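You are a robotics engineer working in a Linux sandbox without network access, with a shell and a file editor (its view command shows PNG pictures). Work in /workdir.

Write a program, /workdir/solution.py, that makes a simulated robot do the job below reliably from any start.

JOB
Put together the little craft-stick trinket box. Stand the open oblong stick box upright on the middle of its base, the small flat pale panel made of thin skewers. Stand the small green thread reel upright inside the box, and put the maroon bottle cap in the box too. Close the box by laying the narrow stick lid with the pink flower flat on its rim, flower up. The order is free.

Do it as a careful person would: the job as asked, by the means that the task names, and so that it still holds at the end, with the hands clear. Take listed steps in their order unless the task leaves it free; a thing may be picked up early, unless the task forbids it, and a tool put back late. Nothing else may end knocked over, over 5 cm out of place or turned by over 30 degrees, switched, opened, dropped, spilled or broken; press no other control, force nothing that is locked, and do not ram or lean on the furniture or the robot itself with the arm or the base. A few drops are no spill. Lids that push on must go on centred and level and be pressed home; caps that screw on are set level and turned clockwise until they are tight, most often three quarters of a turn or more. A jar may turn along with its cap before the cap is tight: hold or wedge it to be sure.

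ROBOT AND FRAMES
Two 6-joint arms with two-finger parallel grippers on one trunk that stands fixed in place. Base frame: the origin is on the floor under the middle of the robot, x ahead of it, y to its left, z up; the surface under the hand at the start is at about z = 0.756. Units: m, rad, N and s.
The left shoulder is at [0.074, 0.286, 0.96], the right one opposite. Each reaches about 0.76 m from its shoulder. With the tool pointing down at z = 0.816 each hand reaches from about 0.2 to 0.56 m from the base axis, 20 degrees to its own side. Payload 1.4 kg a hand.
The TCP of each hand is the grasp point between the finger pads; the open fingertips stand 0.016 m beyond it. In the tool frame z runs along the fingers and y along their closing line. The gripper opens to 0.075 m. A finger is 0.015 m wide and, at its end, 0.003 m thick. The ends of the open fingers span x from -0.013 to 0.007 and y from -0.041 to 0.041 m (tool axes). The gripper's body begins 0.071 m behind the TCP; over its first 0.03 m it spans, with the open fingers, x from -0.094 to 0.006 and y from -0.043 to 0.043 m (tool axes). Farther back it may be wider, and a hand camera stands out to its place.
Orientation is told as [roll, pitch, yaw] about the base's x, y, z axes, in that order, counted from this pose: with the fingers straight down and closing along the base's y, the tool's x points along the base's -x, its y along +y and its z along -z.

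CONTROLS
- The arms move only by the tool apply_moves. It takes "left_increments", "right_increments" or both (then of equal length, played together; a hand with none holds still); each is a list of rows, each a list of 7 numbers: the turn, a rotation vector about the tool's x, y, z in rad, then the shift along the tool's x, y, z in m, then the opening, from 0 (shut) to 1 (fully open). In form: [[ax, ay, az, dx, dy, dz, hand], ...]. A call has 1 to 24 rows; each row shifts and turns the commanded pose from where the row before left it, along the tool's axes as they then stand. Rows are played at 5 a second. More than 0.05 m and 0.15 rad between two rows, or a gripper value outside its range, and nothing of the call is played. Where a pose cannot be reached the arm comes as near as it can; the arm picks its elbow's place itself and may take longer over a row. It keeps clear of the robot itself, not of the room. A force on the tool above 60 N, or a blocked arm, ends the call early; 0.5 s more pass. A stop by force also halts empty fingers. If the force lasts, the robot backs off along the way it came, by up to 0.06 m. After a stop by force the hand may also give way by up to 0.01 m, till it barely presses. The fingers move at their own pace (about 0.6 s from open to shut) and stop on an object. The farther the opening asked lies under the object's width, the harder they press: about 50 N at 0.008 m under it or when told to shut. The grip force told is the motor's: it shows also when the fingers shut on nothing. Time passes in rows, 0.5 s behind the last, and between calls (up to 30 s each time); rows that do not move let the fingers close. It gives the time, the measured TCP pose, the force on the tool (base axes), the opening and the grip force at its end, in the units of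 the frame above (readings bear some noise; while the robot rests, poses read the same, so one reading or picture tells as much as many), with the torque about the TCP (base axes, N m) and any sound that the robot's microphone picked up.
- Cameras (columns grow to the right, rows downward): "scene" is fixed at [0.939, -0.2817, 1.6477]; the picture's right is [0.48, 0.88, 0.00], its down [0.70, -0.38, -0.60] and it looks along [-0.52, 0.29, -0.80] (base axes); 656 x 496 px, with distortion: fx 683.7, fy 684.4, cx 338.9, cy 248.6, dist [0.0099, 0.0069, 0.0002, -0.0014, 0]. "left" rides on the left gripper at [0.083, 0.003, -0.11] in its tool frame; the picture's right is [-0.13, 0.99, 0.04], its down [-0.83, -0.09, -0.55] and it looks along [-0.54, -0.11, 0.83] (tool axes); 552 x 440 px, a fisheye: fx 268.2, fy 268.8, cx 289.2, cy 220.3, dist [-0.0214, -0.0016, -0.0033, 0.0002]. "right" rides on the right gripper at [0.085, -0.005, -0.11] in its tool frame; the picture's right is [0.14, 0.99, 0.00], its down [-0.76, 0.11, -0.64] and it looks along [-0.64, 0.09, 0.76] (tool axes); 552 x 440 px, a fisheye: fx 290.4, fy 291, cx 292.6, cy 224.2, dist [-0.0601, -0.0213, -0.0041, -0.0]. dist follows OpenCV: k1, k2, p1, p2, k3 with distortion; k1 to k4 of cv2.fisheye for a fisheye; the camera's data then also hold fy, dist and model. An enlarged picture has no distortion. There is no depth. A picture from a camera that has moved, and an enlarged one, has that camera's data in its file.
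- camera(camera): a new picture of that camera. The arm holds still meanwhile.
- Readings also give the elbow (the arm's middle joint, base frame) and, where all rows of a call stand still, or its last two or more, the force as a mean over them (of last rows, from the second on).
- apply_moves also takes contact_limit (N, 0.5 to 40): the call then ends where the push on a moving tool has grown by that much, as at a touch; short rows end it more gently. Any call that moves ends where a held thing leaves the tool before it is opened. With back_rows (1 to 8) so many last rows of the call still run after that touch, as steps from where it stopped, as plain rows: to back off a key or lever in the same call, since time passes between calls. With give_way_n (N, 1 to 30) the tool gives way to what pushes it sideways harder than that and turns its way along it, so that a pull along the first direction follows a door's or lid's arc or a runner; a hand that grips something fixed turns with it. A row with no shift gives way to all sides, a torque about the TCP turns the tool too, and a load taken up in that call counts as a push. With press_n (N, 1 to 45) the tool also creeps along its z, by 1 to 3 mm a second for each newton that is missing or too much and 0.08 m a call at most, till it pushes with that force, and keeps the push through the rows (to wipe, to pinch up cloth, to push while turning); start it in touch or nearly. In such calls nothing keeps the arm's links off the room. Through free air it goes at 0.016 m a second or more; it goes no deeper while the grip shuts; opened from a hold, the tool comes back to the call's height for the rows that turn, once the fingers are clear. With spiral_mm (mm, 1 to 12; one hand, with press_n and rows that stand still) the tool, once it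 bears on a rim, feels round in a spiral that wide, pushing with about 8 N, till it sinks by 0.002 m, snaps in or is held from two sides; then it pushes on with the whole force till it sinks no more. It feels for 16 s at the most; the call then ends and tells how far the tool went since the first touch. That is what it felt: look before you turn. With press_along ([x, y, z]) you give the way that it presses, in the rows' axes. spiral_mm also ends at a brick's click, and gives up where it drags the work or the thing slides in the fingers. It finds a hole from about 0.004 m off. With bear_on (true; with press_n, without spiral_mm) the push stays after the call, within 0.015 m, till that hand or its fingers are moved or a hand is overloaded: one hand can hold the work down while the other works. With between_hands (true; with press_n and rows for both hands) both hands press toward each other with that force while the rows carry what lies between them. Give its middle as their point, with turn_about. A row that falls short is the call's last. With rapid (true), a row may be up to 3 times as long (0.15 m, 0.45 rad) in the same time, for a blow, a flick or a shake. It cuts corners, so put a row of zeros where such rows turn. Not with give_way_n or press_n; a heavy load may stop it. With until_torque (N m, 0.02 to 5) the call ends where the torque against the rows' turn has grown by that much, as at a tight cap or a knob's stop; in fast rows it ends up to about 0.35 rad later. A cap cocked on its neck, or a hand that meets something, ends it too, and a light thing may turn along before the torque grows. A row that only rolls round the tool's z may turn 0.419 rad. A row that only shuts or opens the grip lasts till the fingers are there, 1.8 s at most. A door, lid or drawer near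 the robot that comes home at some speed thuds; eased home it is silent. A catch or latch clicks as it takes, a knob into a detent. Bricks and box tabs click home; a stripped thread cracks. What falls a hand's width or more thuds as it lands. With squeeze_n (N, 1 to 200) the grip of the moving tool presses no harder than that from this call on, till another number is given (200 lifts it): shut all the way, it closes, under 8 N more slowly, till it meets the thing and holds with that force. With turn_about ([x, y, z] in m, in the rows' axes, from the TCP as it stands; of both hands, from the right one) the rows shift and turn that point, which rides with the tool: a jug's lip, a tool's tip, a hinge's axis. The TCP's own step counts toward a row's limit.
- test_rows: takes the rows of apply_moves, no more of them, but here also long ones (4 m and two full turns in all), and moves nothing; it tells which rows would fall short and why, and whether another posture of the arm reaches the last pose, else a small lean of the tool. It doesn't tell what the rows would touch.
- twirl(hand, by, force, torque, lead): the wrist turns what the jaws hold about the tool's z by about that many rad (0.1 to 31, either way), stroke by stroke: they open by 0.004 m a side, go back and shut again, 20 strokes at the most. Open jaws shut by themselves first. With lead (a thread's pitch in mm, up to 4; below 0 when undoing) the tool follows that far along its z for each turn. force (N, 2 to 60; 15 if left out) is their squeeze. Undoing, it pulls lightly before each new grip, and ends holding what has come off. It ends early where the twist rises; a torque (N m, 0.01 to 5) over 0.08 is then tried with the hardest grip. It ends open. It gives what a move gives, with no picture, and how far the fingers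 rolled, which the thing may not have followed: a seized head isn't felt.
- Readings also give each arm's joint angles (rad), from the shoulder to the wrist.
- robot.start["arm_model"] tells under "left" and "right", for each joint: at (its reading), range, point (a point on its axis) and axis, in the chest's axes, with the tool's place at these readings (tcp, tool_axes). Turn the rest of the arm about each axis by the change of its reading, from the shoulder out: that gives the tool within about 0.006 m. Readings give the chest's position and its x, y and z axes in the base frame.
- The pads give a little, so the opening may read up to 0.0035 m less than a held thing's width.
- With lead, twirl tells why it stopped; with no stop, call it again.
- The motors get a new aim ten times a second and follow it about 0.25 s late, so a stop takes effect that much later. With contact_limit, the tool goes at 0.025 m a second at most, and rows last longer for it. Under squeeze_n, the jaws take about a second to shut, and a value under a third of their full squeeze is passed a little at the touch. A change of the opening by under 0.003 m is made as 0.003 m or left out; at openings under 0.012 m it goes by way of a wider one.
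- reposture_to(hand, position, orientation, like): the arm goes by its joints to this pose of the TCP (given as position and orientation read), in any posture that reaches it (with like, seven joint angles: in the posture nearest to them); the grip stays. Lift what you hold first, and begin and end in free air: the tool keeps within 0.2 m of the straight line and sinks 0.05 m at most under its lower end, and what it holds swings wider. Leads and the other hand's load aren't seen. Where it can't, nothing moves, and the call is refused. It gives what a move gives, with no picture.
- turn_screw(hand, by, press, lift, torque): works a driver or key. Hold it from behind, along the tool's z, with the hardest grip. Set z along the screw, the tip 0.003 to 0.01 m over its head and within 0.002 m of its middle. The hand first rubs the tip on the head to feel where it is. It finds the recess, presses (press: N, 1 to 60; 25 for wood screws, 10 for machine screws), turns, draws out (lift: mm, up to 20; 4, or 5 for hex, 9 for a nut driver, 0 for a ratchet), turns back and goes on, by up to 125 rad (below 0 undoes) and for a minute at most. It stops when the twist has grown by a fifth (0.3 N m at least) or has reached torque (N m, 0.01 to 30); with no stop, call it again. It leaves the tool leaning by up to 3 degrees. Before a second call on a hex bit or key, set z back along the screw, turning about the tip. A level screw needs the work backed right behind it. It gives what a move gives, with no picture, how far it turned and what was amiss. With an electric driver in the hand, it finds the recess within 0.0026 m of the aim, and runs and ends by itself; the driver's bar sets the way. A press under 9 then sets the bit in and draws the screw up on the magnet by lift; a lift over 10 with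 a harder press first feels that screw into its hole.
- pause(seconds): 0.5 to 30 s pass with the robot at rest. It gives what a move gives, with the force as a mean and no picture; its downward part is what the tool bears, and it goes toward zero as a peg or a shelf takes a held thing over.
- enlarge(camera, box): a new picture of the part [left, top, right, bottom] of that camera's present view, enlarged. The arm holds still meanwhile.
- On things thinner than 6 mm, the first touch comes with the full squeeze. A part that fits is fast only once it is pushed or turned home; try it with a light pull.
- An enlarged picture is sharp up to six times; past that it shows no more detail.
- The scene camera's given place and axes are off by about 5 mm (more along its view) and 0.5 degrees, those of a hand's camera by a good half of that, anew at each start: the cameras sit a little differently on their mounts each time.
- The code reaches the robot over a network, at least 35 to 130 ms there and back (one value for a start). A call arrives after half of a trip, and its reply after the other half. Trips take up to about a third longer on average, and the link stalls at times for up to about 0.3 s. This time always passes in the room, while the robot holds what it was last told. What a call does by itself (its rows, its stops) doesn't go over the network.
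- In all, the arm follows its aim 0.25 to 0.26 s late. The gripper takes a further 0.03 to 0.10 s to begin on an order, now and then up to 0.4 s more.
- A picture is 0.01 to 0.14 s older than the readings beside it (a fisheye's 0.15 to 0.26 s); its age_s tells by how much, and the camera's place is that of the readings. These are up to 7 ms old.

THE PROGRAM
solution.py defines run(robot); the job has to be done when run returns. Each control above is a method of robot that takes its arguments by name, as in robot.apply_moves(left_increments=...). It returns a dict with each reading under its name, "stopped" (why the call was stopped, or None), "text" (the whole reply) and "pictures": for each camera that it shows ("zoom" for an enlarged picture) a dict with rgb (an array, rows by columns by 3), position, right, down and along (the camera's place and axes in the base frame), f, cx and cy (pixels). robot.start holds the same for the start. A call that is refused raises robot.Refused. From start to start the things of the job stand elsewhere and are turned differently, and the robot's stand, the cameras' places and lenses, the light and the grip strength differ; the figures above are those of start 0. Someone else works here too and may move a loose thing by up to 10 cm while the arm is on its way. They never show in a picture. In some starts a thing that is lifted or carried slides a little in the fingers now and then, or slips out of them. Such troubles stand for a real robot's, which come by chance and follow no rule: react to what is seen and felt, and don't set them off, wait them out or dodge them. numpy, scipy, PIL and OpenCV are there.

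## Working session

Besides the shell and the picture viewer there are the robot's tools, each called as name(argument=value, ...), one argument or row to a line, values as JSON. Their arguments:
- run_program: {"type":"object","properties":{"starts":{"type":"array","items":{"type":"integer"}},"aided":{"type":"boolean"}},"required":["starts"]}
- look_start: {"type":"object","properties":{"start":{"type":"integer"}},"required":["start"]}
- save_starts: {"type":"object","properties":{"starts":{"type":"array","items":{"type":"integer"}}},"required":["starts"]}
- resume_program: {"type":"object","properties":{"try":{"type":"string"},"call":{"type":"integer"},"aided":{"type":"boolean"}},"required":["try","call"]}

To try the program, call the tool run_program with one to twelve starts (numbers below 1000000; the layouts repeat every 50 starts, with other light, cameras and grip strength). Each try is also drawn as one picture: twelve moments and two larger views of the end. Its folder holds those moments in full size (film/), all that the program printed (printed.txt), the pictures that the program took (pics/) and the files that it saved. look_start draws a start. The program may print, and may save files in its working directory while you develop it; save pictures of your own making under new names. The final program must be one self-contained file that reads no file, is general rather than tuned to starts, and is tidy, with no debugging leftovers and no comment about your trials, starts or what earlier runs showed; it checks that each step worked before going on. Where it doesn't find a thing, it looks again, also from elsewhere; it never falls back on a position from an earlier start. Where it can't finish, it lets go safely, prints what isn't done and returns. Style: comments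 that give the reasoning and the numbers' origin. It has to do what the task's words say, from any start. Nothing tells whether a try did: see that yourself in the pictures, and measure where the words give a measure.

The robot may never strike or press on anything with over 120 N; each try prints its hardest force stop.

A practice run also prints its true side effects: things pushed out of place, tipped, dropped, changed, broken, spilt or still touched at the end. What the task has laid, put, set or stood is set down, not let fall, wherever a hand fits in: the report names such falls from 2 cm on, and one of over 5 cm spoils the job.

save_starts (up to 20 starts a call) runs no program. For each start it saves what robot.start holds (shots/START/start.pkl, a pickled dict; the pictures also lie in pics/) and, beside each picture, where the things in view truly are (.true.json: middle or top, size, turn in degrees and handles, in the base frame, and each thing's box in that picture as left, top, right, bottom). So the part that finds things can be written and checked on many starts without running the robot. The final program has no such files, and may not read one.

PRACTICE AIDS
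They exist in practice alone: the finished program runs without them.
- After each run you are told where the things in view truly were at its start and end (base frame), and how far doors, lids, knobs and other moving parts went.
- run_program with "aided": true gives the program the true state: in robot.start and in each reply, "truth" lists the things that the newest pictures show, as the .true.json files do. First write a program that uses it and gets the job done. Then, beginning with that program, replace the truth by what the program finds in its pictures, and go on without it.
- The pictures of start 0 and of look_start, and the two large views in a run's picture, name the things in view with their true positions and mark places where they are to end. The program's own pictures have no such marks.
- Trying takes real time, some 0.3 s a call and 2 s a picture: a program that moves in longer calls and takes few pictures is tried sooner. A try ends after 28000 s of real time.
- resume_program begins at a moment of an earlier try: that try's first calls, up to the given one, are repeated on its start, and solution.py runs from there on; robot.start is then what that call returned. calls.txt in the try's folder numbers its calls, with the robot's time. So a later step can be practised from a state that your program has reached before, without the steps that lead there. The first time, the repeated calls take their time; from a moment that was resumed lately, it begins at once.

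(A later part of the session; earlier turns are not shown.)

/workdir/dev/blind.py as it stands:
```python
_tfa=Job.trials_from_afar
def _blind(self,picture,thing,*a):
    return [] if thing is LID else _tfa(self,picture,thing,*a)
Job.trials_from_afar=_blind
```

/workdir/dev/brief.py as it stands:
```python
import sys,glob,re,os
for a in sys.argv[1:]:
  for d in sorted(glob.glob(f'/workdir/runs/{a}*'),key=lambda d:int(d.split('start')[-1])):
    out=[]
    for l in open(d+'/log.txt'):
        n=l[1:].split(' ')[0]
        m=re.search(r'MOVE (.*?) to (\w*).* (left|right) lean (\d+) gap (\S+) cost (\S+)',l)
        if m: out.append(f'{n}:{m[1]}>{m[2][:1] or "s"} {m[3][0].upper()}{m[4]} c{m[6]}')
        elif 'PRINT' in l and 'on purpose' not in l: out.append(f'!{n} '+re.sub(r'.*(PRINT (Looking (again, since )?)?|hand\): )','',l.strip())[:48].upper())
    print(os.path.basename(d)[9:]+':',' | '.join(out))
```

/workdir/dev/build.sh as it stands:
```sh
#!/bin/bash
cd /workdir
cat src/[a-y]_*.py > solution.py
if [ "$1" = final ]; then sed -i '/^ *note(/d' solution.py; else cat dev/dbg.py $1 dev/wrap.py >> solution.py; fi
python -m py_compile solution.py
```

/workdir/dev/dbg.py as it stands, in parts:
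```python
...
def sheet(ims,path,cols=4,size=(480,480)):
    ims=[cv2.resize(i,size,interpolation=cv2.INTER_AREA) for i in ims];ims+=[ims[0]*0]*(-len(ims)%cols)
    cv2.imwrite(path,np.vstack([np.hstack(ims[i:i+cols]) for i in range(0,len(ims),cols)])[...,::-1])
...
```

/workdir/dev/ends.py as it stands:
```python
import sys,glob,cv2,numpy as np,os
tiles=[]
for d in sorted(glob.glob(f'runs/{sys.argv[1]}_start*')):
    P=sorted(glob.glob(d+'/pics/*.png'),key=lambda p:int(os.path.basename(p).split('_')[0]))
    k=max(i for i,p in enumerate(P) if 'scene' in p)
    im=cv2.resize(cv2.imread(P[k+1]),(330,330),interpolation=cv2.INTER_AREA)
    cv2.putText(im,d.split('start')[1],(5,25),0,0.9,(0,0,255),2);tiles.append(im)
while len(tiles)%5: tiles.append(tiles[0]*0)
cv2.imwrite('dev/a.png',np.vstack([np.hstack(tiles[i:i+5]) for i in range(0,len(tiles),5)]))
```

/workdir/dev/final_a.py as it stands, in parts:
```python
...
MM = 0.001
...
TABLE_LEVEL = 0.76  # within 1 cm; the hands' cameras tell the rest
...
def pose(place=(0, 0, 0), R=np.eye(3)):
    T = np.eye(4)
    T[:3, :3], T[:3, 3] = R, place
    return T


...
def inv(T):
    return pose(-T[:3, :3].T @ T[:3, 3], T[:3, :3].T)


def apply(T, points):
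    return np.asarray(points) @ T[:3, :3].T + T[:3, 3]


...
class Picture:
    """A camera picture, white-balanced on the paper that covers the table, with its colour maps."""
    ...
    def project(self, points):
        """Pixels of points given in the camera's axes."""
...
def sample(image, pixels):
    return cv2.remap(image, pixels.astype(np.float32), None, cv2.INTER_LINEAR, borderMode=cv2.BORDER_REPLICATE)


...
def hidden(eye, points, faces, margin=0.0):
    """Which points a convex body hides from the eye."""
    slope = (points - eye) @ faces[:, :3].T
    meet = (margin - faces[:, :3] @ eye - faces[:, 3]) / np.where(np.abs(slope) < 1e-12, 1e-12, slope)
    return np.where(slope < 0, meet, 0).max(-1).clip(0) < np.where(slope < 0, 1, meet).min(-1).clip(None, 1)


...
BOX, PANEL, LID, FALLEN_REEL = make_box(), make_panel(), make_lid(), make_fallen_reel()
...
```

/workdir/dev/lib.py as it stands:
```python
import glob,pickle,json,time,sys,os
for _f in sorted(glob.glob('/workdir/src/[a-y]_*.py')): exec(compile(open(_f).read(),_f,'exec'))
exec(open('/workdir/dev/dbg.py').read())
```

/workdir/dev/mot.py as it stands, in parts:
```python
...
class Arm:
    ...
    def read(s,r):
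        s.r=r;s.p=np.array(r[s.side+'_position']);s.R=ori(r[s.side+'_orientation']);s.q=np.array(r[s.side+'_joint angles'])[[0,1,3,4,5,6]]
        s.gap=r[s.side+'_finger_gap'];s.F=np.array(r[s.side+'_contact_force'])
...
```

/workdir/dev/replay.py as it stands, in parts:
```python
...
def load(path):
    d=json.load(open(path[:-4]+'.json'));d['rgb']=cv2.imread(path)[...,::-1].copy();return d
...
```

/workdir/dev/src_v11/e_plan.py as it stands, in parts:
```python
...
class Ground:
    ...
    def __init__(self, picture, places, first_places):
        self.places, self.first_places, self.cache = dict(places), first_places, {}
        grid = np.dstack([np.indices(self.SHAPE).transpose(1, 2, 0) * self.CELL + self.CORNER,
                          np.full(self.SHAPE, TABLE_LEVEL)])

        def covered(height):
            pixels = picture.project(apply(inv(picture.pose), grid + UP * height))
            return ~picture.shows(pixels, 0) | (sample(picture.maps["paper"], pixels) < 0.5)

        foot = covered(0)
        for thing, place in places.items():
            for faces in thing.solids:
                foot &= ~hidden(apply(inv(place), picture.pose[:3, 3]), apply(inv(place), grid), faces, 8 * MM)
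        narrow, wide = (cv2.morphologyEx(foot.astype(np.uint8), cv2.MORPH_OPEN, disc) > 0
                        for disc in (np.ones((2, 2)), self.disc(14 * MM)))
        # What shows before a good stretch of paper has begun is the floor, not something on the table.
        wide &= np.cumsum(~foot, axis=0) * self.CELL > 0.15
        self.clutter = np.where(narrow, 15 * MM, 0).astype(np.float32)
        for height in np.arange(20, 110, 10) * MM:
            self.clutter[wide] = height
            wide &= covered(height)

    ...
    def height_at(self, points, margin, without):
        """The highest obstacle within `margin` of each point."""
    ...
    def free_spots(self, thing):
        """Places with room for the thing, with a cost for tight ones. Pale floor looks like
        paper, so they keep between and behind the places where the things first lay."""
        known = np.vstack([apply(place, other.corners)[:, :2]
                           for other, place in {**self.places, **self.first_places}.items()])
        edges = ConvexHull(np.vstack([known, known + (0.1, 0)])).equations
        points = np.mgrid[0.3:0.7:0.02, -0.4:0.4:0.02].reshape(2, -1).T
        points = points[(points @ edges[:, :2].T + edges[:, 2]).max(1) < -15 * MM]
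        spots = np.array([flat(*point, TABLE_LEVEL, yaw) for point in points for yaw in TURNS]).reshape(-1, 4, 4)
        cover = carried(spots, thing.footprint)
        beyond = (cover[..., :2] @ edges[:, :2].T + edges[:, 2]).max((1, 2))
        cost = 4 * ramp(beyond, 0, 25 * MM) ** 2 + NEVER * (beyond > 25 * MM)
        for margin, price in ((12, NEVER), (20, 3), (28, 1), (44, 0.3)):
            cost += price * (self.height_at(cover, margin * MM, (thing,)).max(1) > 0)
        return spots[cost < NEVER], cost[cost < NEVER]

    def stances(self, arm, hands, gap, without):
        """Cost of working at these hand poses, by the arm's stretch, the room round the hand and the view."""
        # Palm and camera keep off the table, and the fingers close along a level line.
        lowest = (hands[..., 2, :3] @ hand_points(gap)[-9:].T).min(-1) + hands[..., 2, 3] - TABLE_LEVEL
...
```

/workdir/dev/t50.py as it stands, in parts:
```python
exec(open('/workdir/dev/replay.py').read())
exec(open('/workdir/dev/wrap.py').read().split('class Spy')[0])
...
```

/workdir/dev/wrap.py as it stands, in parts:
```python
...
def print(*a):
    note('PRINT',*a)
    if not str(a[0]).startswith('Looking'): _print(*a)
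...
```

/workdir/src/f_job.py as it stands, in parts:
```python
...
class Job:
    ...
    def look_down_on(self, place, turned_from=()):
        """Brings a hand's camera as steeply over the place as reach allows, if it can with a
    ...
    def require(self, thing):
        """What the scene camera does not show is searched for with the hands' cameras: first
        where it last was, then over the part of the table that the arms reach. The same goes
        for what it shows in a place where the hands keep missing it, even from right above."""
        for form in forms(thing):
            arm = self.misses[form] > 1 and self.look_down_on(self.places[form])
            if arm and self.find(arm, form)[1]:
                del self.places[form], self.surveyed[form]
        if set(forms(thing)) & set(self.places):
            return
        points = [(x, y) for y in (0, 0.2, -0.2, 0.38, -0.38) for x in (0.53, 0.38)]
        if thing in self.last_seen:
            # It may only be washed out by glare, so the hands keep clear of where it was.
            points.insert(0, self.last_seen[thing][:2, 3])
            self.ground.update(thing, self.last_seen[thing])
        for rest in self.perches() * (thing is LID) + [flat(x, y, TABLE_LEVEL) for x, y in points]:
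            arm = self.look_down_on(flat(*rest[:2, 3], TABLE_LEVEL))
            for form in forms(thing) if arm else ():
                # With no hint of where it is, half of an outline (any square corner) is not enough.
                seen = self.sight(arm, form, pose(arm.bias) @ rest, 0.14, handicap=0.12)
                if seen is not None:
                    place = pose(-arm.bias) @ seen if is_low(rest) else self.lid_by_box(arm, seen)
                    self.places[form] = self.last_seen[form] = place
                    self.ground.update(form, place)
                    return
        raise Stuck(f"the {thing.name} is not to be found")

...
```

View /workdir/dev/a.png

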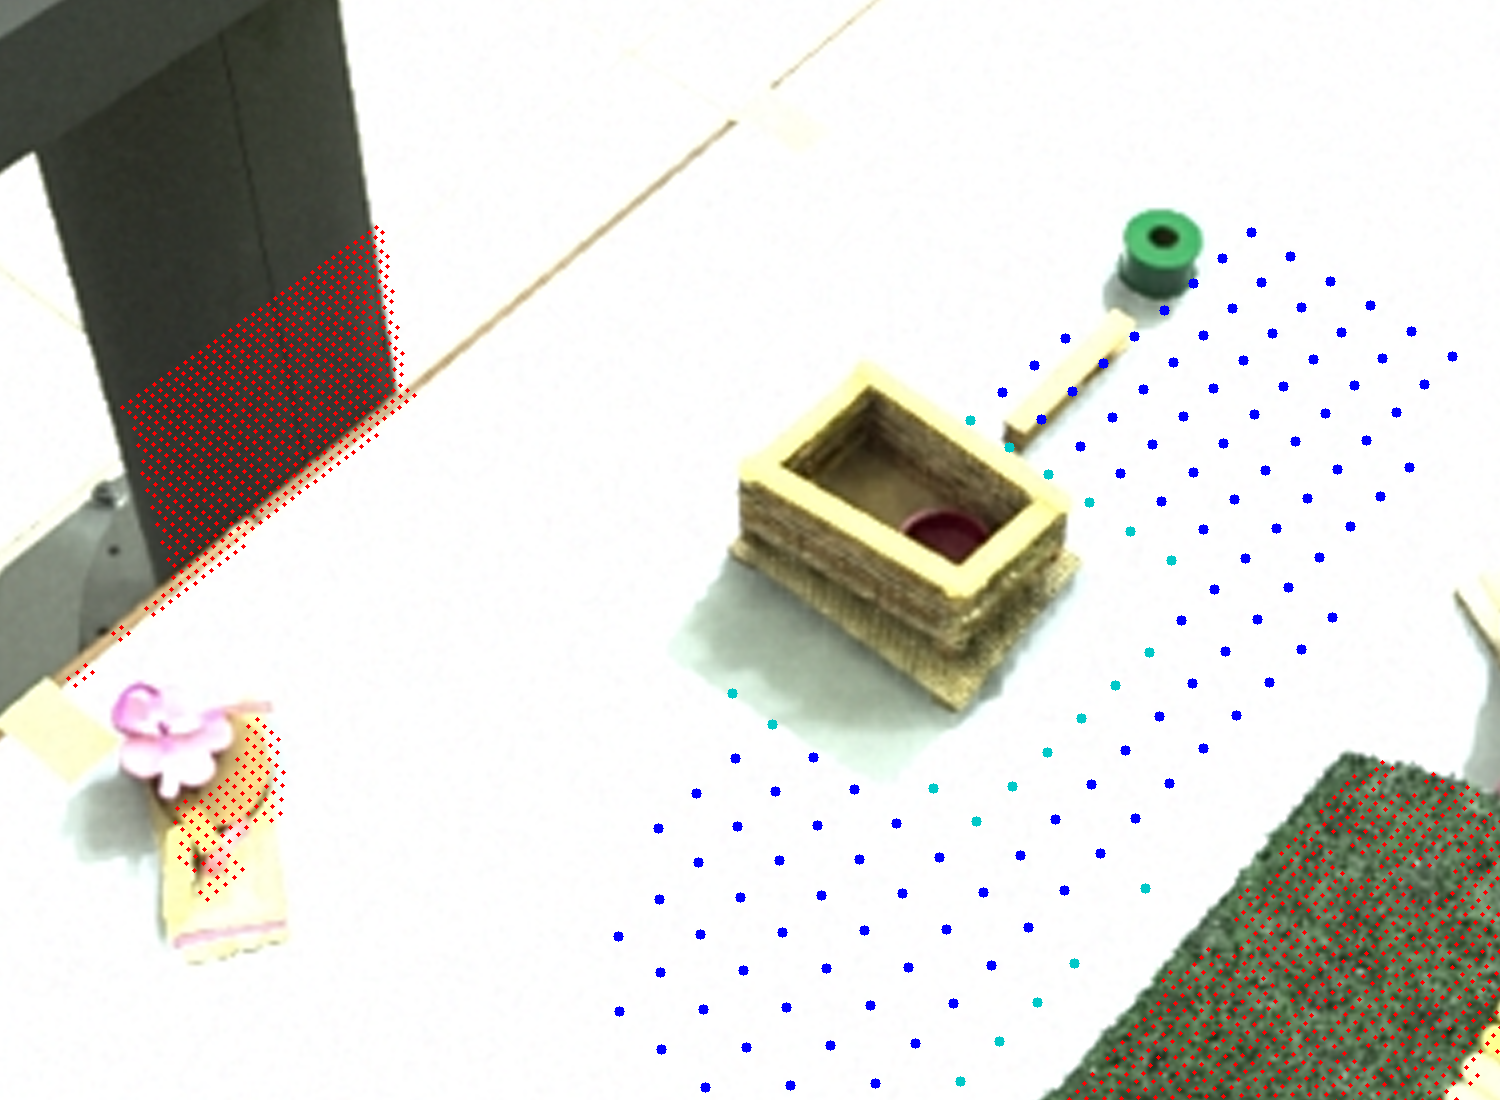

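```bash
cd /workdir && cat > dev/t53.py <<'E'
exec(open('/workdir/dev/replay.py').read())
import re
seen={};out=[]
for d in sorted(glob.glob('runs/0[2-5]*_start*')):
    fs=sorted(glob.glob(d+'/pics/00[2-9]_scene.png'))
    if fs: seen[int(d.split('start')[1])]=fs[0]
G=Ground
grid = np.dstack([np.indices(G.SHAPE).transpose(1, 2, 0) * G.CELL + G.CORNER,np.full(G.SHAPE, TABLE_LEVEL)])
area=(grid[...,0]>0.36)&(grid[...,0]<0.6)&(np.abs(grid[...,1])<0.33)
op=lambda f:cv2.morphologyEx(f.astype(np.uint8), cv2.MORPH_OPEN, np.ones((2,2)))>0
for s,f in seen.items():
    pic=Picture(load(f));px=pic.project(apply(inv(pic.pose),grid))
    old=sample(pic.maps['paper'],px)<0.5
    w=sample(pic.maps['wood'],px)
    ridge=cv2.morphologyEx(w,cv2.MORPH_TOPHAT,np.ones((9,9)))
    new=old|((w>0.1)&(ridge>0.1))
    extra=op(new)&~(cv2.dilate(op(old).astype(np.uint8),np.ones((5,5)))>0)&area
    out.append((int(extra.sum()),s,f,extra,op(old)))
out.sort(key=lambda o:-o[0]);print([(o[0],o[1]) for o in out[:30]],len(out))
ims=[]
for n,s,f,extra,old in out[:12]:
    pic=Picture(load(f));im=cv2.resize(pic.data['rgb'],None,fx=2,fy=2)
    for m,c in ((old&area,(255,0,0)),(extra,(0,0,255))):
        for p in pic.project(apply(inv(pic.pose),grid[m])): cv2.circle(im,tuple(int(v) for v in (p+.5)*2),1,c,-1)
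    x,y=(pic.project(apply(inv(pic.pose),np.median(grid[extra],0)))*2).astype(int).clip(220,None)
    im=im[y-220:y+220,x-220:x+220].copy();cv2.putText(im,str(s),(5,25),0,.9,(255,0,255),2);ims.append(im)
sheet(ims,'dev/a.png',4,(440,440))
E
python dev/t53.py
```

```text
[(102, 49), (90, 6), (83, 20), (79, 170), (71, 119), (63, 118), (52, 175), (49, 261), (49, 47), (48, 209), (47, 0), (47, 117), (47, 162), (47, 217), (46, 201), (46, 267), (44, 9), (44, 64), (44, 167), (44, 259), (43, 14), (43, 23), (43, 161), (42, 114), (42, 159), (42, 173), (41, 164), (41, 264), (40, 106), (38, 156)] 159
```

View /workdir/dev/a.png

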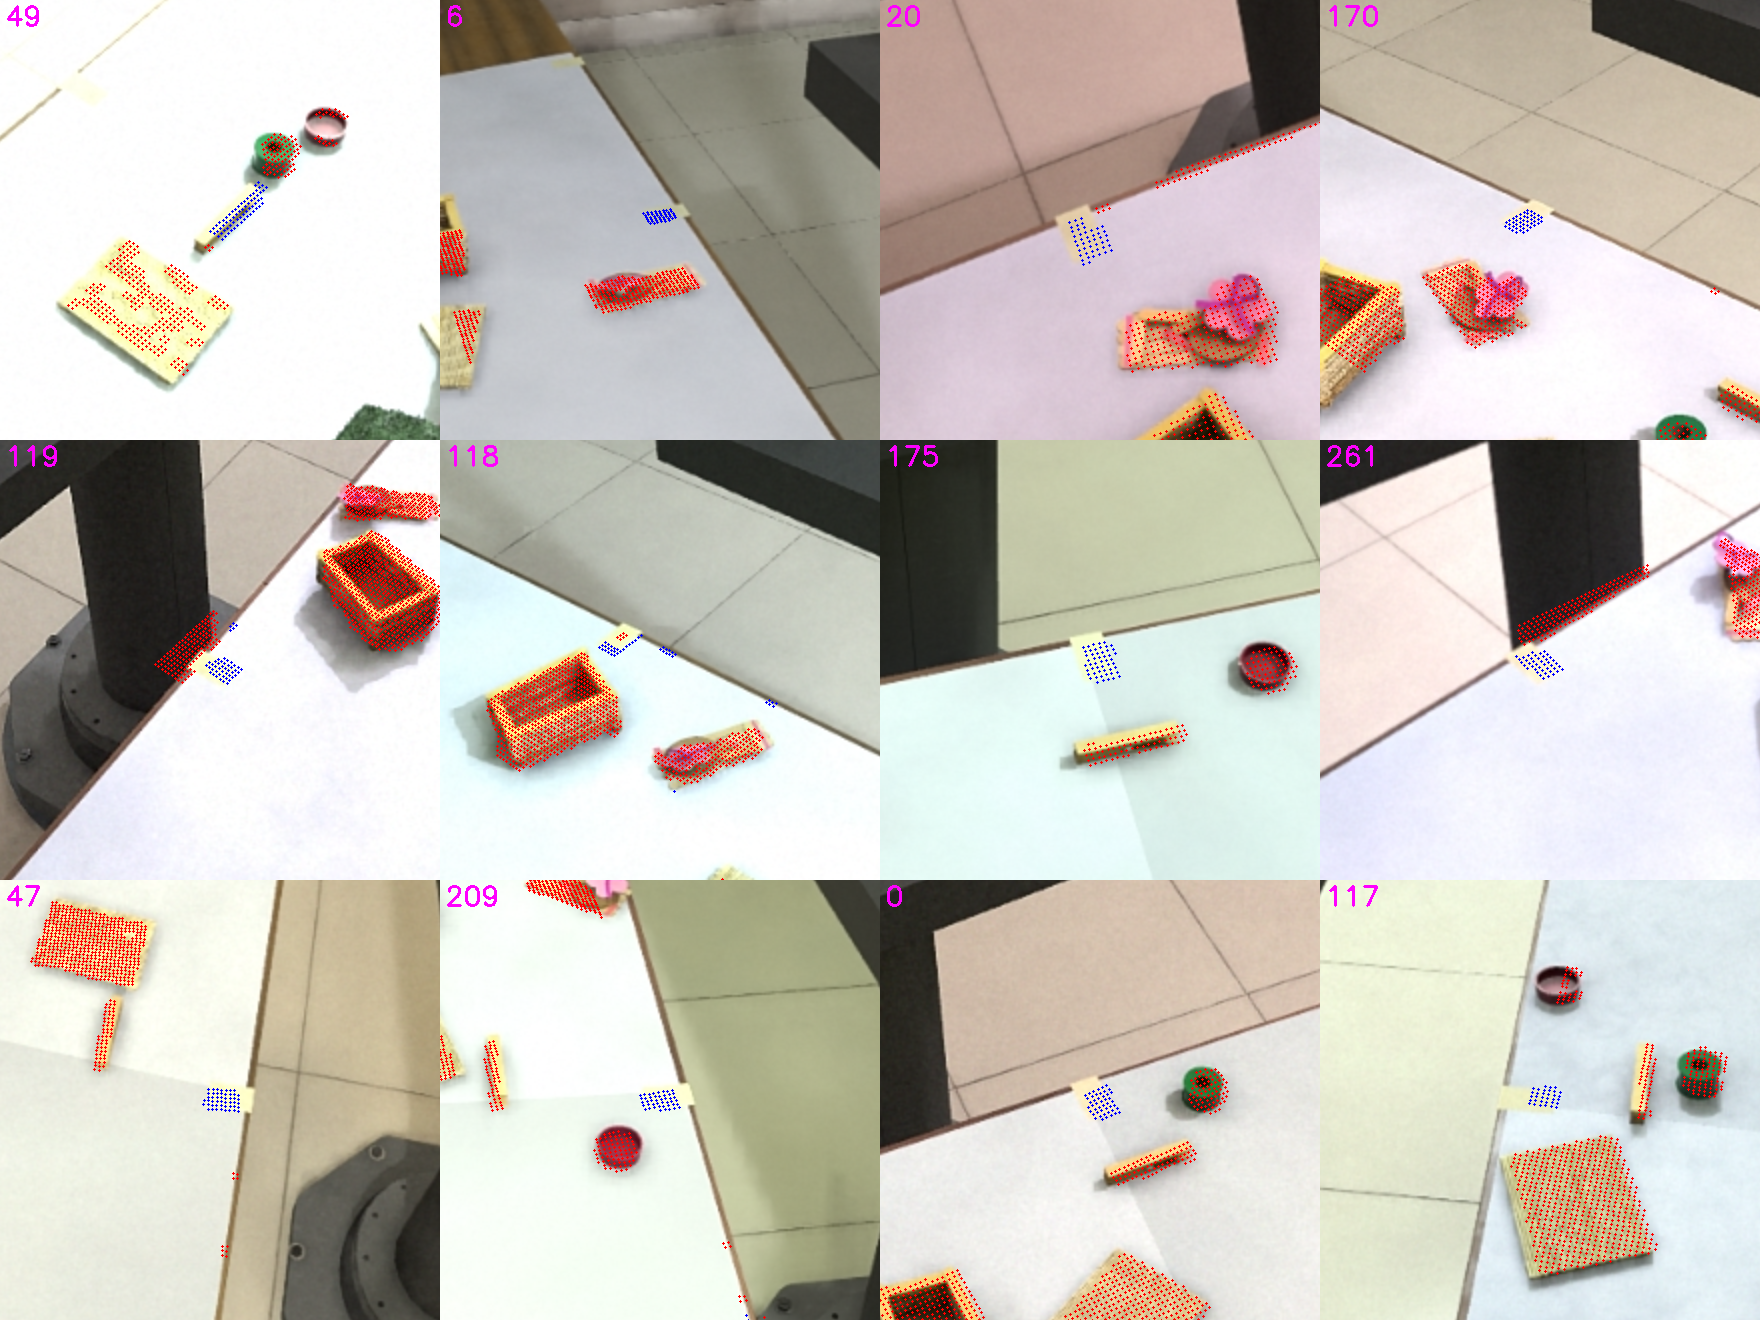

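```bash
cd /workdir && python - <<'E'
p='src/e_plan.py';s=open(p).read()
def sub(a,b):
    global s
    assert s.count(a)==1,a
    s=s.replace(a,b)
sub('''        self.places, self.first_places, self.cache = dict(places), first_places, {}
''','''        self.places, self.first_places, self.eye, self.cache = dict(places), first_places, picture.pose[:3, 3], {}
''')
sub('''                          np.full(self.SHAPE, TABLE_LEVEL)])

''','''                          np.full(self.SHAPE, TABLE_LEVEL)])
        # Glare leaves the peg hardly any colour, but it still shows as a streak (under 3 cm wide).
        streaks = cv2.morphologyEx(picture.maps["wood"], cv2.MORPH_TOPHAT, np.ones((21, 21))) > 0.1
        bare = picture.maps["paper"] * ~(streaks & (picture.data["rgb"].max(2) >= 250))

''')
sub('''(sample(picture.maps["paper"], pixels) < 0.5)''','''(sample(bare, pixels) < 0.5)''')
sub('''apply(inv(place), picture.pose[:3, 3]), apply(inv(place), grid)''','''apply(inv(place), self.eye), apply(inv(place), grid)''')
sub('''            cost += price * (self.height_at(cover, margin * MM, (thing,)).max(1) > 0)
''','''            cost += price * (self.height_at(cover, margin * MM, (thing,)).max(1) > 0)
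        if thing is not BOX and BOX in self.places:
            # Behind the box, the scene camera shows neither that there is room nor how the thing then lies.
            box = inv(self.places[BOX])
            cost += 3 * hidden(apply(box, self.eye), apply(box, cover), BOX.solids[0]).any(1)
''')
open(p,'w').write(s)
E
GROUND=1 python dev/t50.py 054_start49 4 378 | tail -3; dev/build.sh dev/blind.py; python dev/lint.py | tail -3
```

```text
panel [529. -53. 760.] 2 0 raw [529. -53. 760.]
box [526. -52. 767.] -175 0 raw [537. -67. 791.]
reel [505. 135. 760.] 0 0 raw [516. 117. 782.]
unused attrs set()
unused methods {'__getattr__'}
long [871, 1301, 1457, 1532, 1582, 1671, 1729, 1792, 1903, 1945, 1947, 1953, 1971, 1975, 1978, 1984, 1990]
```

View /workdir/dev/a.png

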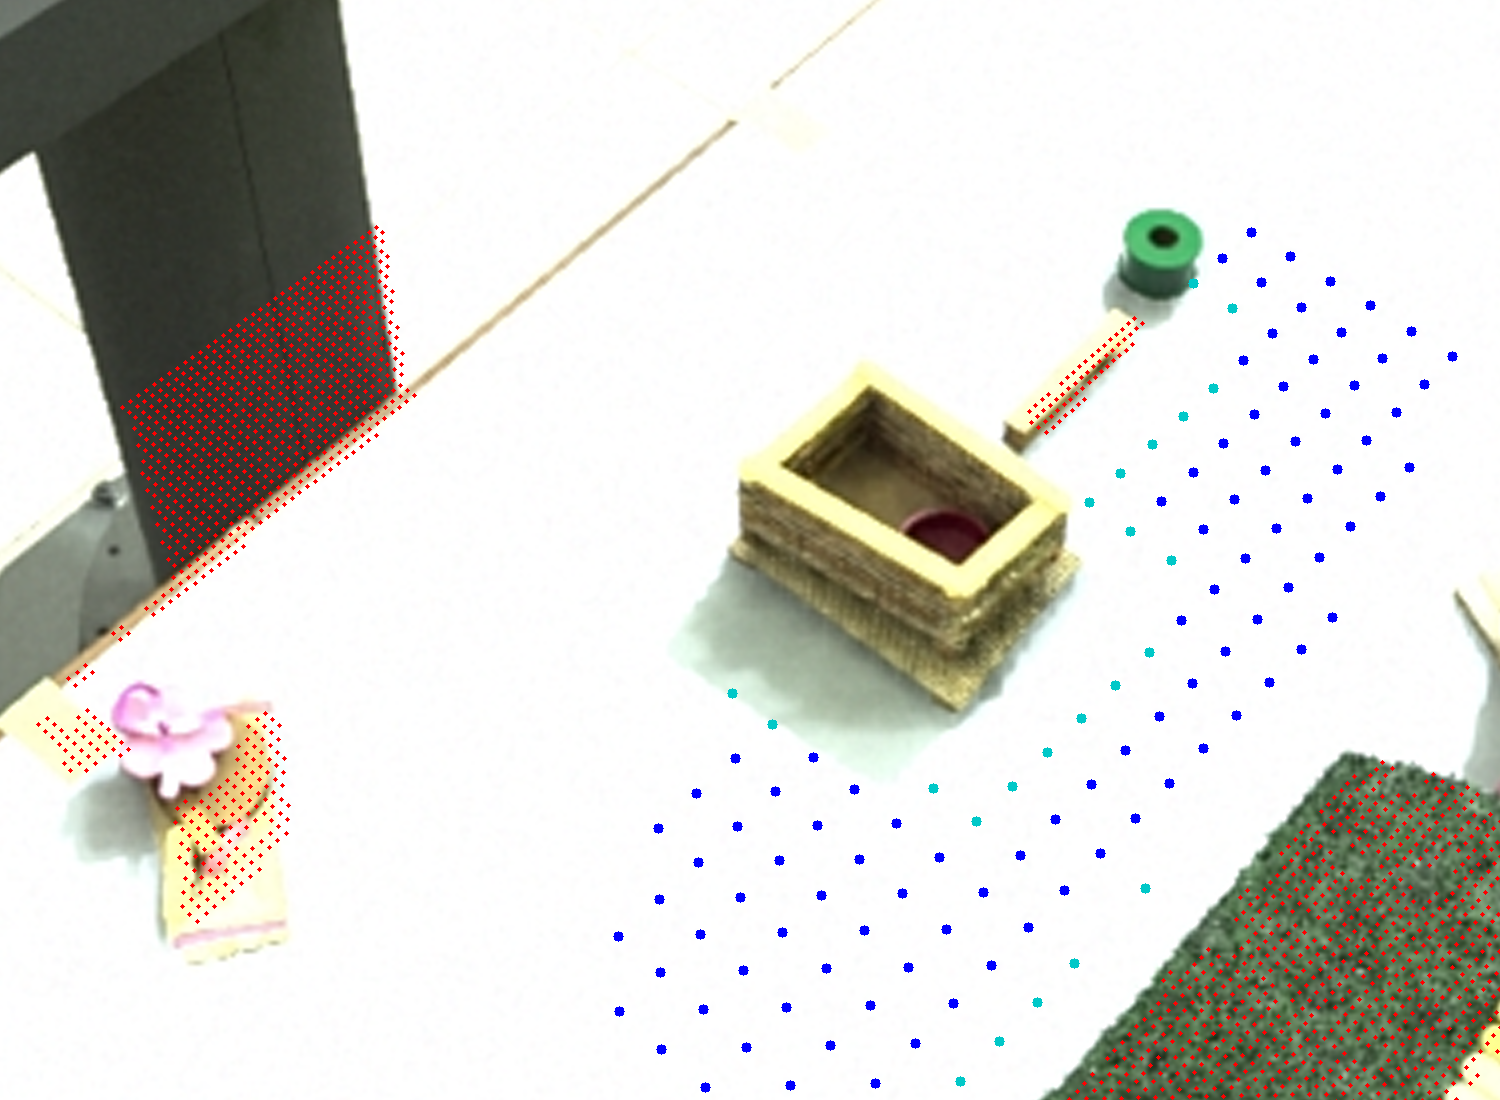

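run_program(
  starts=[49,31,35,37,41,43],
  aided=true,
)

```text
start 49: the program ran to its end; ended at 623 s after 628 calls; force stops 0; side effects: none; picture: runs/055_start49/film.png
truly, at the start (base frame, m): stick box middle [0.618, -0.266, 0.792], turned -3.0 degrees; middle of the skewer panel, across the skewers top [0.545, -0.074, 0.776], turned -84.0 degrees; green thread reel middle [0.523, 0.106, 0.779], turned -94.0 degrees; stick box top [0.618, -0.269, 0.778], turned 2.0 degrees; maroon bottle cap middle [0.533, 0.164, 0.775], turned -56.0 degrees; flower lid middle [0.444, -0.321, 0.782], turned 155.0 degrees; peg lever middle [0.536, 0.025, 0.78], turned to -0.0 degrees (shut 0.0, open 16.0); clamping peg middle [0.536, 0.032, 0.772], turned -88.0 degrees; skewer panel middle [0.545, -0.074, 0.773], turned -84.0 degrees
truly, at the end (base frame, m): stick box middle [0.541, -0.073, 0.799], turned 5.0 degrees; middle of the skewer panel, across the skewers top [0.545, -0.074, 0.776], turned -84.0 degrees; green thread reel middle [0.559, -0.073, 0.795], turned -146.0 degrees; stick box top [0.541, -0.076, 0.785], turned 10.0 degrees; maroon bottle cap middle [0.521, -0.08, 0.791], turned 26.0 degrees; flower lid middle [0.536, -0.076, 0.834], turned -165.0 degrees; cotton rag middle [0.483, 0.677, 0.77], its own corners [[0.32, 0.79, 0.771], [0.365, 0.533, 0.771], [0.628, 0.573, 0.77], [0.583, 0.829, 0.771]], 100% lying open
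truly, parts that move: peg lever turns from 0 (shut) to 16 (open) degrees: -0 at the start, -0 to -0 on the way, -0 at the end
The trinket box is put together.

start 31: the program ran to its end; ended at 357 s after 398 calls; force stops 0; side effects: none; picture: runs/055_start31/film.png
truly, at the start (base frame, m): stick box middle [0.535, -0.17, 0.79], turned 94.0 degrees; middle of the skewer panel, across the skewers top [0.466, 0.029, 0.775], turned 59.0 degrees; green thread reel middle [0.483, 0.174, 0.777], turned 47.0 degrees; stick box top [0.538, -0.17, 0.777], turned 98.0 degrees; maroon bottle cap middle [0.51, 0.317, 0.773], turned 9.0 degrees; flower lid middle [0.395, -0.11, 0.781], turned 15.0 degrees; peg lever middle [0.409, 0.145, 0.778], turned to -0.0 degrees (shut 0.0, open 16.0); clamping peg middle [0.41, 0.152, 0.771], turned -96.0 degrees; skewer panel middle [0.466, 0.029, 0.771], turned 59.0 degrees; white tape liner middle [0.654, -0.595, 0.839], its own corners [[0.663, -0.571, 0.838], [0.613, -0.639, 0.836], [0.633, -0.627, 0.839], [0.7, -0.562, 0.845]], 100% lying open
truly, at the end (base frame, m): stick box middle [0.461, 0.026, 0.797], turned 142.0 degrees; middle of the skewer panel, across the skewers top [0.466, 0.029, 0.775], turned 59.0 degrees; green thread reel middle [0.445, 0.04, 0.794], turned 12.0 degrees; stick box top [0.462, 0.028, 0.784], turned 147.0 degrees; maroon bottle cap middle [0.479, 0.017, 0.79], turned 55.0 degrees; flower lid middle [0.462, 0.027, 0.833], turned -28.0 degrees; purple tape piece middle [0.35, -0.921, 0.771], turned -101.0 degrees
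truly, parts that move: peg lever turns from 0 (shut) to 16 (open) degrees: -0 at the start, -0 to -0 on the way, -0 at the end
The trinket box is put together.

start 35: the program ran to its end; ended at 447 s after 573 calls; force stops 0; side effects: none; picture: runs/055_start35/film.png
truly, at the start (base frame, m): stick box middle [0.545, -0.047, 0.783], turned 76.0 degrees; middle of the skewer panel, across the skewers top [0.418, 0.092, 0.768], turned -90.0 degrees; green thread reel middle [0.573, 0.142, 0.77], turned -7.0 degrees; stick box top [0.548, -0.047, 0.77], turned 81.0 degrees; maroon bottle cap middle [0.323, 0.339, 0.766], turned 147.0 degrees; flower lid middle [0.363, -0.064, 0.773], turned -54.0 degrees; peg lever middle [0.403, 0.181, 0.771], turned to -0.0 degrees (shut 0.0, open 16.0); clamping peg middle [0.403, 0.187, 0.764], turned -91.0 degrees; skewer panel middle [0.418, 0.092, 0.764], turned -90.0 degrees; pen stand with a star middle [0.697, 0.078, 0.802], turned -134.0 degrees
truly, at the end (base frame, m): stick box middle [0.422, 0.088, 0.79], turned 175.0 degrees; green thread reel middle [0.401, 0.088, 0.787], turned -7.0 degrees; stick box top [0.422, 0.091, 0.777], turned 180.0 degrees; maroon bottle cap middle [0.442, 0.089, 0.783], turned -15.0 degrees; flower lid middle [0.418, 0.091, 0.826], turned -177.0 degrees
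truly, parts that move: peg lever turns from 0 (shut) to 16 (open) degrees: -0 at the start, -0 to -0 on the way, -0 at the end
The trinket box is put together.

start 37: the program ran to its end; ended at 431 s after 480 calls; force stops 0; side effects: none; picture: runs/055_start37/film.png
truly, at the start (base frame, m): stick box middle [0.494, -0.219, 0.788], turned 98.0 degrees; middle of the skewer panel, across the skewers top [0.458, 0.038, 0.772], turned -156.0 degrees; green thread reel middle [0.468, 0.297, 0.775], turned 110.0 degrees; stick box top [0.496, -0.219, 0.774], turned 102.0 degrees; maroon bottle cap middle [0.377, 0.308, 0.771], turned -82.0 degrees; flower lid middle [0.334, -0.187, 0.778], turned -20.0 degrees; peg lever middle [0.371, 0.122, 0.776], turned to -0.0 degrees (shut 0.0, open 16.0); clamping peg middle [0.371, 0.129, 0.768], turned -89.0 degrees; skewer panel middle [0.458, 0.038, 0.768], turned -156.0 degrees
truly, at the end (base frame, m): stick box middle [0.457, 0.039, 0.795], turned 110.0 degrees; middle of the skewer panel, across the skewers top [0.458, 0.038, 0.772], turned -156.0 degrees; green thread reel middle [0.451, 0.059, 0.791], turned 42.0 degrees; stick box top [0.46, 0.04, 0.781], turned 114.0 degrees; flower lid middle [0.46, 0.038, 0.83], turned -61.0 degrees; cotton rag middle [0.431, 0.663, 0.766], its own corners [[0.269, 0.778, 0.766], [0.31, 0.521, 0.767], [0.573, 0.556, 0.766], [0.533, 0.812, 0.767]], 100% lying open
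truly, parts that move: peg lever turns from 0 (shut) to 16 (open) degrees: -0 at the start, -0 to -0 on the way, -0 at the end
The trinket box is put together.

start 41: the program ran to its end; ended at 451 s after 536 calls; force stops 0; side effects: none; picture: runs/055_start41/film.png
truly, at the start (base frame, m): stick box middle [0.545, -0.332, 0.774], turned -102.0 degrees; middle of the skewer panel, across the skewers top [0.516, -0.089, 0.759], turned 101.0 degrees; green thread reel middle [0.524, 0.007, 0.761], turned 106.0 degrees; stick box top [0.542, -0.332, 0.761], turned -98.0 degrees; maroon bottle cap middle [0.564, 0.255, 0.757], turned -172.0 degrees; flower lid middle [0.363, -0.277, 0.765], turned -135.0 degrees; peg lever middle [0.475, 0.01, 0.762], turned to -0.0 degrees (shut 0.0, open 16.0); clamping peg middle [0.475, 0.017, 0.755], turned -91.0 degrees; skewer panel middle [0.516, -0.089, 0.755], turned 101.0 degrees
truly, at the end (base frame, m): stick box middle [0.52, -0.089, 0.781], turned -175.0 degrees; green thread reel middle [0.499, -0.089, 0.778], turned 127.0 degrees; stick box top [0.519, -0.086, 0.768], turned -170.0 degrees; maroon bottle cap middle [0.536, -0.081, 0.774], turned 143.0 degrees; flower lid middle [0.515, -0.086, 0.817], turned -165.0 degrees
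truly, parts that move: peg lever turns from 0 (shut) to 16 (open) degrees: -0 at the start, -0 to -0 on the way, -0 at the end
The trinket box is put together.

start 43: the program ran to its end; ended at 550 s after 545 calls; force stops 0; side effects: none; picture: runs/055_start43/film.png
truly, at the start (base frame, m): stick box middle [0.586, -0.175, 0.786], turned -62.0 degrees; middle of the skewer panel, across the skewers top [0.597, 0.018, 0.77], turned 28.0 degrees; green thread reel middle [0.509, 0.182, 0.773], turned 34.0 degrees; stick box top [0.584, -0.177, 0.772], turned -58.0 degrees; maroon bottle cap middle [0.577, 0.214, 0.769], turned -104.0 degrees; flower lid middle [0.449, -0.249, 0.776], turned -108.0 degrees; peg lever middle [0.51, 0.08, 0.774], turned to -0.0 degrees (shut 0.0, open 16.0); clamping peg middle [0.51, 0.086, 0.766], turned -86.0 degrees; skewer panel middle [0.597, 0.018, 0.766], turned 28.0 degrees
truly, at the end (base frame, m): stick box middle [0.594, 0.015, 0.793], turned 112.0 degrees; green thread reel middle [0.589, 0.035, 0.789], turned -84.0 degrees; stick box top [0.597, 0.016, 0.779], turned 117.0 degrees; maroon bottle cap middle [0.608, -0.002, 0.785], turned -106.0 degrees; flower lid middle [0.597, 0.014, 0.828], turned -58.0 degrees; cotton rag middle [0.458, 0.732, 0.764], its own corners [[0.292, 0.84, 0.764], [0.343, 0.585, 0.765], [0.605, 0.63, 0.764], [0.555, 0.885, 0.765]], 100% lying open
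truly, parts that move: peg lever turns from 0 (shut) to 16 (open) degrees: -0 at the start, -0 to -0 on the way, -0 at the end
The trinket box is put together.
```

```bash
cd /workdir && python dev/brief.py 055; for s in 49 31 35 37 41 43; do echo == $s; grep "box under\|survey lid\|survey box" runs/055_start$s/log.txt | tail -3 | cut -c1-150; done; grep "inside cap" runs/055_start37/log.txt | tail -1; python dev/ends.py 055
```

```text
31: 17:box>p R20 c10.3 | 93:cap>b L20 c3.4 | 209:reel>b L20 c3.6 | 319:lid>b L20 c9.2 | !398 THE TRINKET BOX IS PUT TOGETHER.
35: 17:box>p R30 c10.1 | 92:cap>b L20 c2.9 | 197:reel>b L30 c3.9 | 304:lid>b L20 c17.7 | !341 THE HELD THING LEFT THE TOOL; THE COMMANDED POSE | 416:lid>b L10 c13.8 | !422 THE LID IS NOT WHERE IT WAS. | 461:lid>b L20 c11.3 | !573 THE TRINKET BOX IS PUT TOGETHER.
37: 38:box>p R20 c9.5 | 126:cap>b L20 c2.9 | 255:reel>b L20 c3.6 | 380:lid>b R20 c17.5 | !480 THE TRINKET BOX IS PUT TOGETHER.
41: 34:box>p R20 c12.2 | 115:cap>b L35 c5.4 | 224:reel>b R30 c4.1 | 342:lid>b R20 c8.3 | !380 THE HELD THING LEFT THE TOOL; THE COMMANDED POSE | 446:lid>b R20 c8.7 | !536 THE TRINKET BOX IS PUT TOGETHER.
43: 36:box>s R30 c16.5 | 103:cap>b L30 c3.7 | 223:reel>b L30 c5.0 | 334:box>p L35 c4.3 | 424:lid>s R0 c22.0 | !431 THE LID IS NOT WHERE IT WAS. | 457:lid>b R40 c21.8 | !545 THE TRINKET BOX IS PUT TOGETHER.
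49: 37:box>p R30 c20.7 | 106:cap>s L35 c10.9 | !120 THE CAP IS NO LONGER AS IT WAS. | 134:cap>s L35 c11.6 | 204:cap>b R30 c7.2 | 309:reel>b R40 c10.6 | 413:lid>b R30 c11.2 | !449 THE LID HAS SHIFTED IN THE FINGERS. | 539:lid>b R35 c8.6 | !628 THE TRINKET BOX IS PUT TOGETHER.
== 49
[626 615s]   box under lid [-1.1  0.3 -0.7  0.   0.   0.1]
[626 615s] survey box | true [542.8 -75.1 776. ] yaw 8 tilt 0 err [-17.1  21.   -9. ] esttilt 0.0
[626 615s] survey lid | true [537.4 -77.2 821. ] yaw -171 tilt 0 err [-12.8  21.8  -8.9] esttilt 0.0
== 31
[396 347s]   box under lid [ 0.4 -2.  -0.2  0.   0.  -0.5]
[396 347s] survey box | true [461.1  28.7 774. ] yaw 145 tilt 0 err [ 10.4 -12.   -7. ] esttilt 0.0
[396 347s] survey lid | true [461.8  28.8 820. ] yaw -34 tilt 0 err [  8.9 -10.8  -7.5] esttilt 0.0
== 35
[572 441s]   box under lid [3.9 1.2 1.7 0.  0.  1. ]
[572 441s] survey box | true [420.6  90.3 767. ] yaw 178 tilt 0 err [0.1 1.3 0. ] esttilt 0.0
[572 441s] survey lid | true [419.1  89.6 813. ] yaw 177 tilt 0 err [-0.5  0.7 -0.6] esttilt 0.0
== 37
[478 423s]   box under lid [-0.1 -1.   0.3  0.  -0.  -0.8]
[478 423s] survey box | true [458.5  41.3 772. ] yaw 113 tilt 0 err [ 4.   6.7 -5. ] esttilt 0.0
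[478 423s] survey lid | true [460.8  39.6 817. ] yaw -67 tilt 0 err [ 2.5  9.5 -4.6] esttilt 0.0
== 41
[535 445s]   box under lid [-2.6  0.5 -0.3  0.  -0.  -1.4]
[535 445s] survey box | true [518.2 -86.9 758. ] yaw -172 tilt 0 err [7.6 3.4 9. ] esttilt 0.0
[535 445s] survey lid | true [516.4 -87.2 804. ] yaw -171 tilt 0 err [6.8 3.3 8.3] esttilt 0.0
== 43
[542 541s]   box under lid [ 0.3 -0.2 -0.3  0.   0.  -0.8]
[542 541s] survey box | true [595.4  17.3 770. ] yaw 115 tilt 0 err [ 0.7 12.8 -3. ] esttilt 0.0
[542 541s] survey lid | true [597.7  15.6 815. ] yaw -64 tilt 0 err [-1.2 14.2 -2.3] esttilt 0.0
[380 339s] inside cap [-18.4   0.6  12.6] 0 true [-21.   -0.3   9. ]
```

View /workdir/dev/a.png

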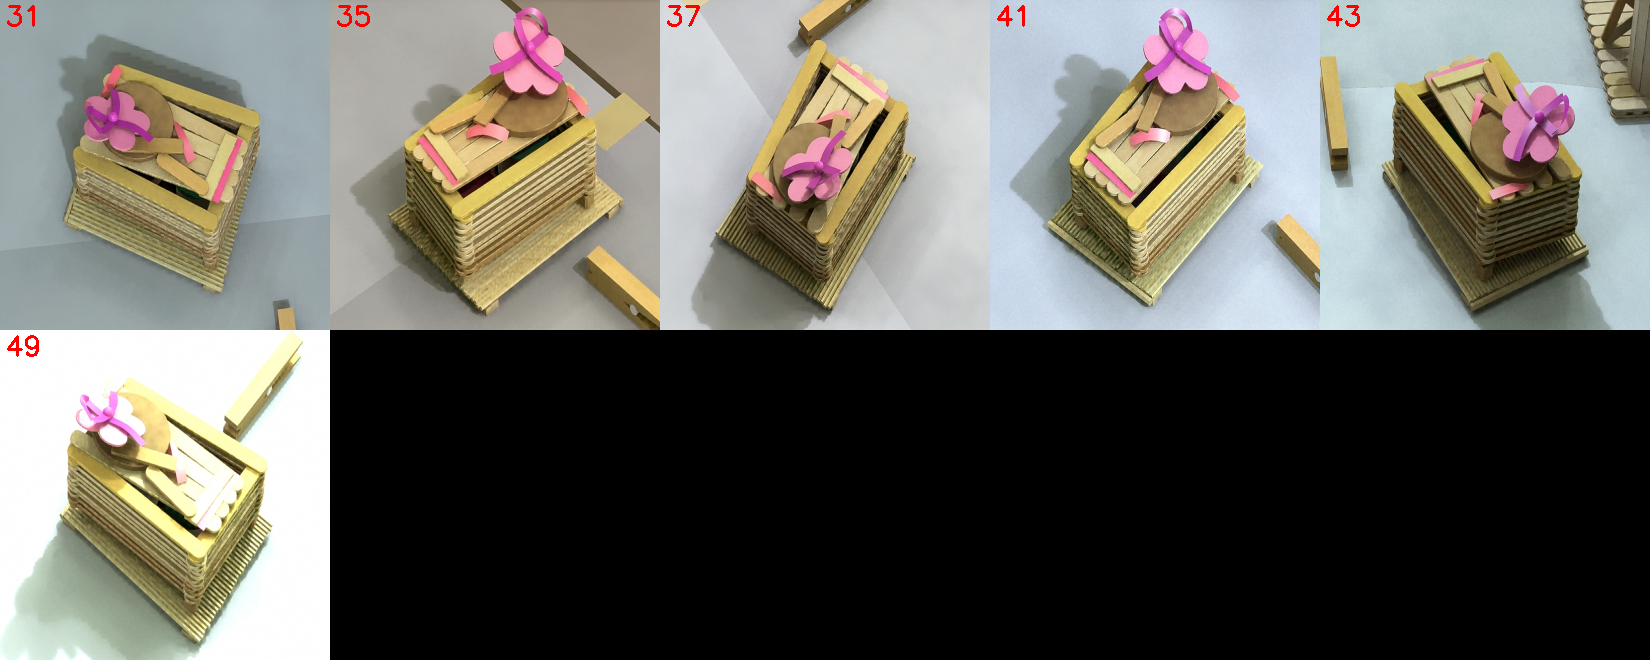

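```bash
cd /workdir && dev/build.sh final && python dev/lint.py | tail -5; cp -r src dev/src_v12; cp solution.py dev/final_b.py; md5sum solution.py; diff dev/final_a.py solution.py; grep -n "note(\|truth\|open(\|import os\|pickle" solution.py; python -c "
import random; print(random.SystemRandom().sample(range(1000,1000000),12))"
```

```text
unused in attempt {'found'}
unused in aim {'height'}
unused attrs set()
unused methods set()
long []
59d5d5edb2258b1f0a03152e18535a34  solution.py
1052c1052
<         self.places, self.first_places, self.cache = dict(places), first_places, {}
---
>         self.places, self.first_places, self.eye, self.cache = dict(places), first_places, picture.pose[:3, 3], {}
1054a1055,1057
>         # Glare leaves the peg hardly any colour, but it still shows as a streak (under 3 cm wide).
>         streaks = cv2.morphologyEx(picture.maps["wood"], cv2.MORPH_TOPHAT, np.ones((21, 21))) > 0.1
>         bare = picture.maps["paper"] * ~(streaks & (picture.data["rgb"].max(2) >= 250))
1058c1061
<             return ~picture.shows(pixels, 0) | (sample(picture.maps["paper"], pixels) < 0.5)
---
>             return ~picture.shows(pixels, 0) | (sample(bare, pixels) < 0.5)
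1063c1066
<                 foot &= ~hidden(apply(inv(place), picture.pose[:3, 3]), apply(inv(place), grid), faces, 8 * MM)
---
>                 foot &= ~hidden(apply(inv(place), self.eye), apply(inv(place), grid), faces, 8 * MM)
1113a1117,1120
>         if thing is not BOX and BOX in self.places:
>             # Behind the box, the scene camera shows neither that there is room nor how the thing then lies.
>             box = inv(self.places[BOX])
>             cost += 3 * hidden(apply(box, self.eye), apply(box, cover), BOX.solids[0]).any(1)
1401a1409,1411
>         if self.covered() and is_low(self.places[LID]):
>             # A strip of wood that shows under the box can only be the panel's.
>             del self.surveyed[LID], self.places[LID]
1580,1581c1590,1594
<         points = [self.last_seen[thing][:2, 3]] if thing in self.last_seen else []
<         points += [(x, y) for y in (0, 0.2, -0.2, 0.38, -0.38) for x in (0.53, 0.38)]
---
>         points = [(x, y) for y in (0, 0.2, -0.2, 0.38, -0.38) for x in (0.53, 0.38)]
>         if thing in self.last_seen:
>             # It may only be washed out by glare, so the hands keep clear of where it was.
>             points.insert(0, self.last_seen[thing][:2, 3])
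>             self.ground.update(thing, self.last_seen[thing])
1588,1589c1601,1603
<                     self.places[form] = self.last_seen[form] = pose(-arm.bias) @ seen
<                     self.ground.update(form, self.places[form])
---
>                     place = pose(-arm.bias) @ seen if is_low(rest) else self.lid_by_box(arm, seen)
>                     self.places[form] = self.last_seen[form] = place
>                     self.ground.update(form, place)
1592a1607,1613
>     def lid_by_box(self, arm, lid):
>         """The place of a lid that a hand sees on the box. It is reckoned from the rim as the same
>         hand sees it, so that the arm's errors cancel."""
>         guess = pose(arm.bias) @ self.places[BOX]
>         box = self.sight(arm, BOX, guess, 0.03, [(lid, faces) for faces in LID.solids])
>         return self.places[BOX] @ inv(guess if box is None else box) @ lid
> 
1832,1835c1853,1854
<         self.require(BOX)
<         self.require(PANEL)
<         if self.lid_carried:
<             self.require(LID)
---
>         for thing in (BOX, PANEL, LID):
>             self.require(thing)
1853,1856c1872
<         if not self.box_seated():
<             return planner.move(BOX)
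<         self.require(LID)
<         return planner.move(LID)
---
>         return planner.move(LID if self.box_seated() else BOX)
1861a1878,1881
>         if move and move.cost >= NEVER and move.thing in self.surveyed.keys() - self.contents:
>             # The scene camera may have mistaken something for it, so a hand has a look first.
>             self.misses[move.thing] = 2
>             move = self.next_move()
1862a1883,1884
>             for arm in self.arms:
>                 self.park(arm)
382:    camera's axes; `doubt` is the covariance of the step from the guess to the truth. Returns the
[328643, 751804, 919796, 278909, 631384, 694150, 829166, 994378, 700247, 948107, 495729, 914480]
```

```bash
cd /workdir && python - <<'E'
p='src/f_job.py';s=open(p).read()
a="arm = self.misses[form] > 1 and self.look_down_on(self.places[form])"
assert s.count(a)==1
open(p,'w').write(s.replace(a,"arm = form in self.surveyed and self.misses[form] > 1 and self.look_down_on(self.places[form])"))
E
dev/build.sh final && python dev/lint.py | tail -3; cp src/* dev/src_v12/; cp solution.py dev/final_b.py; md5sum solution.py
```

```text
unused attrs set()
unused methods set()
long []
46841b22f18f9f7d4bdd2ec2df505c96  solution.py
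```

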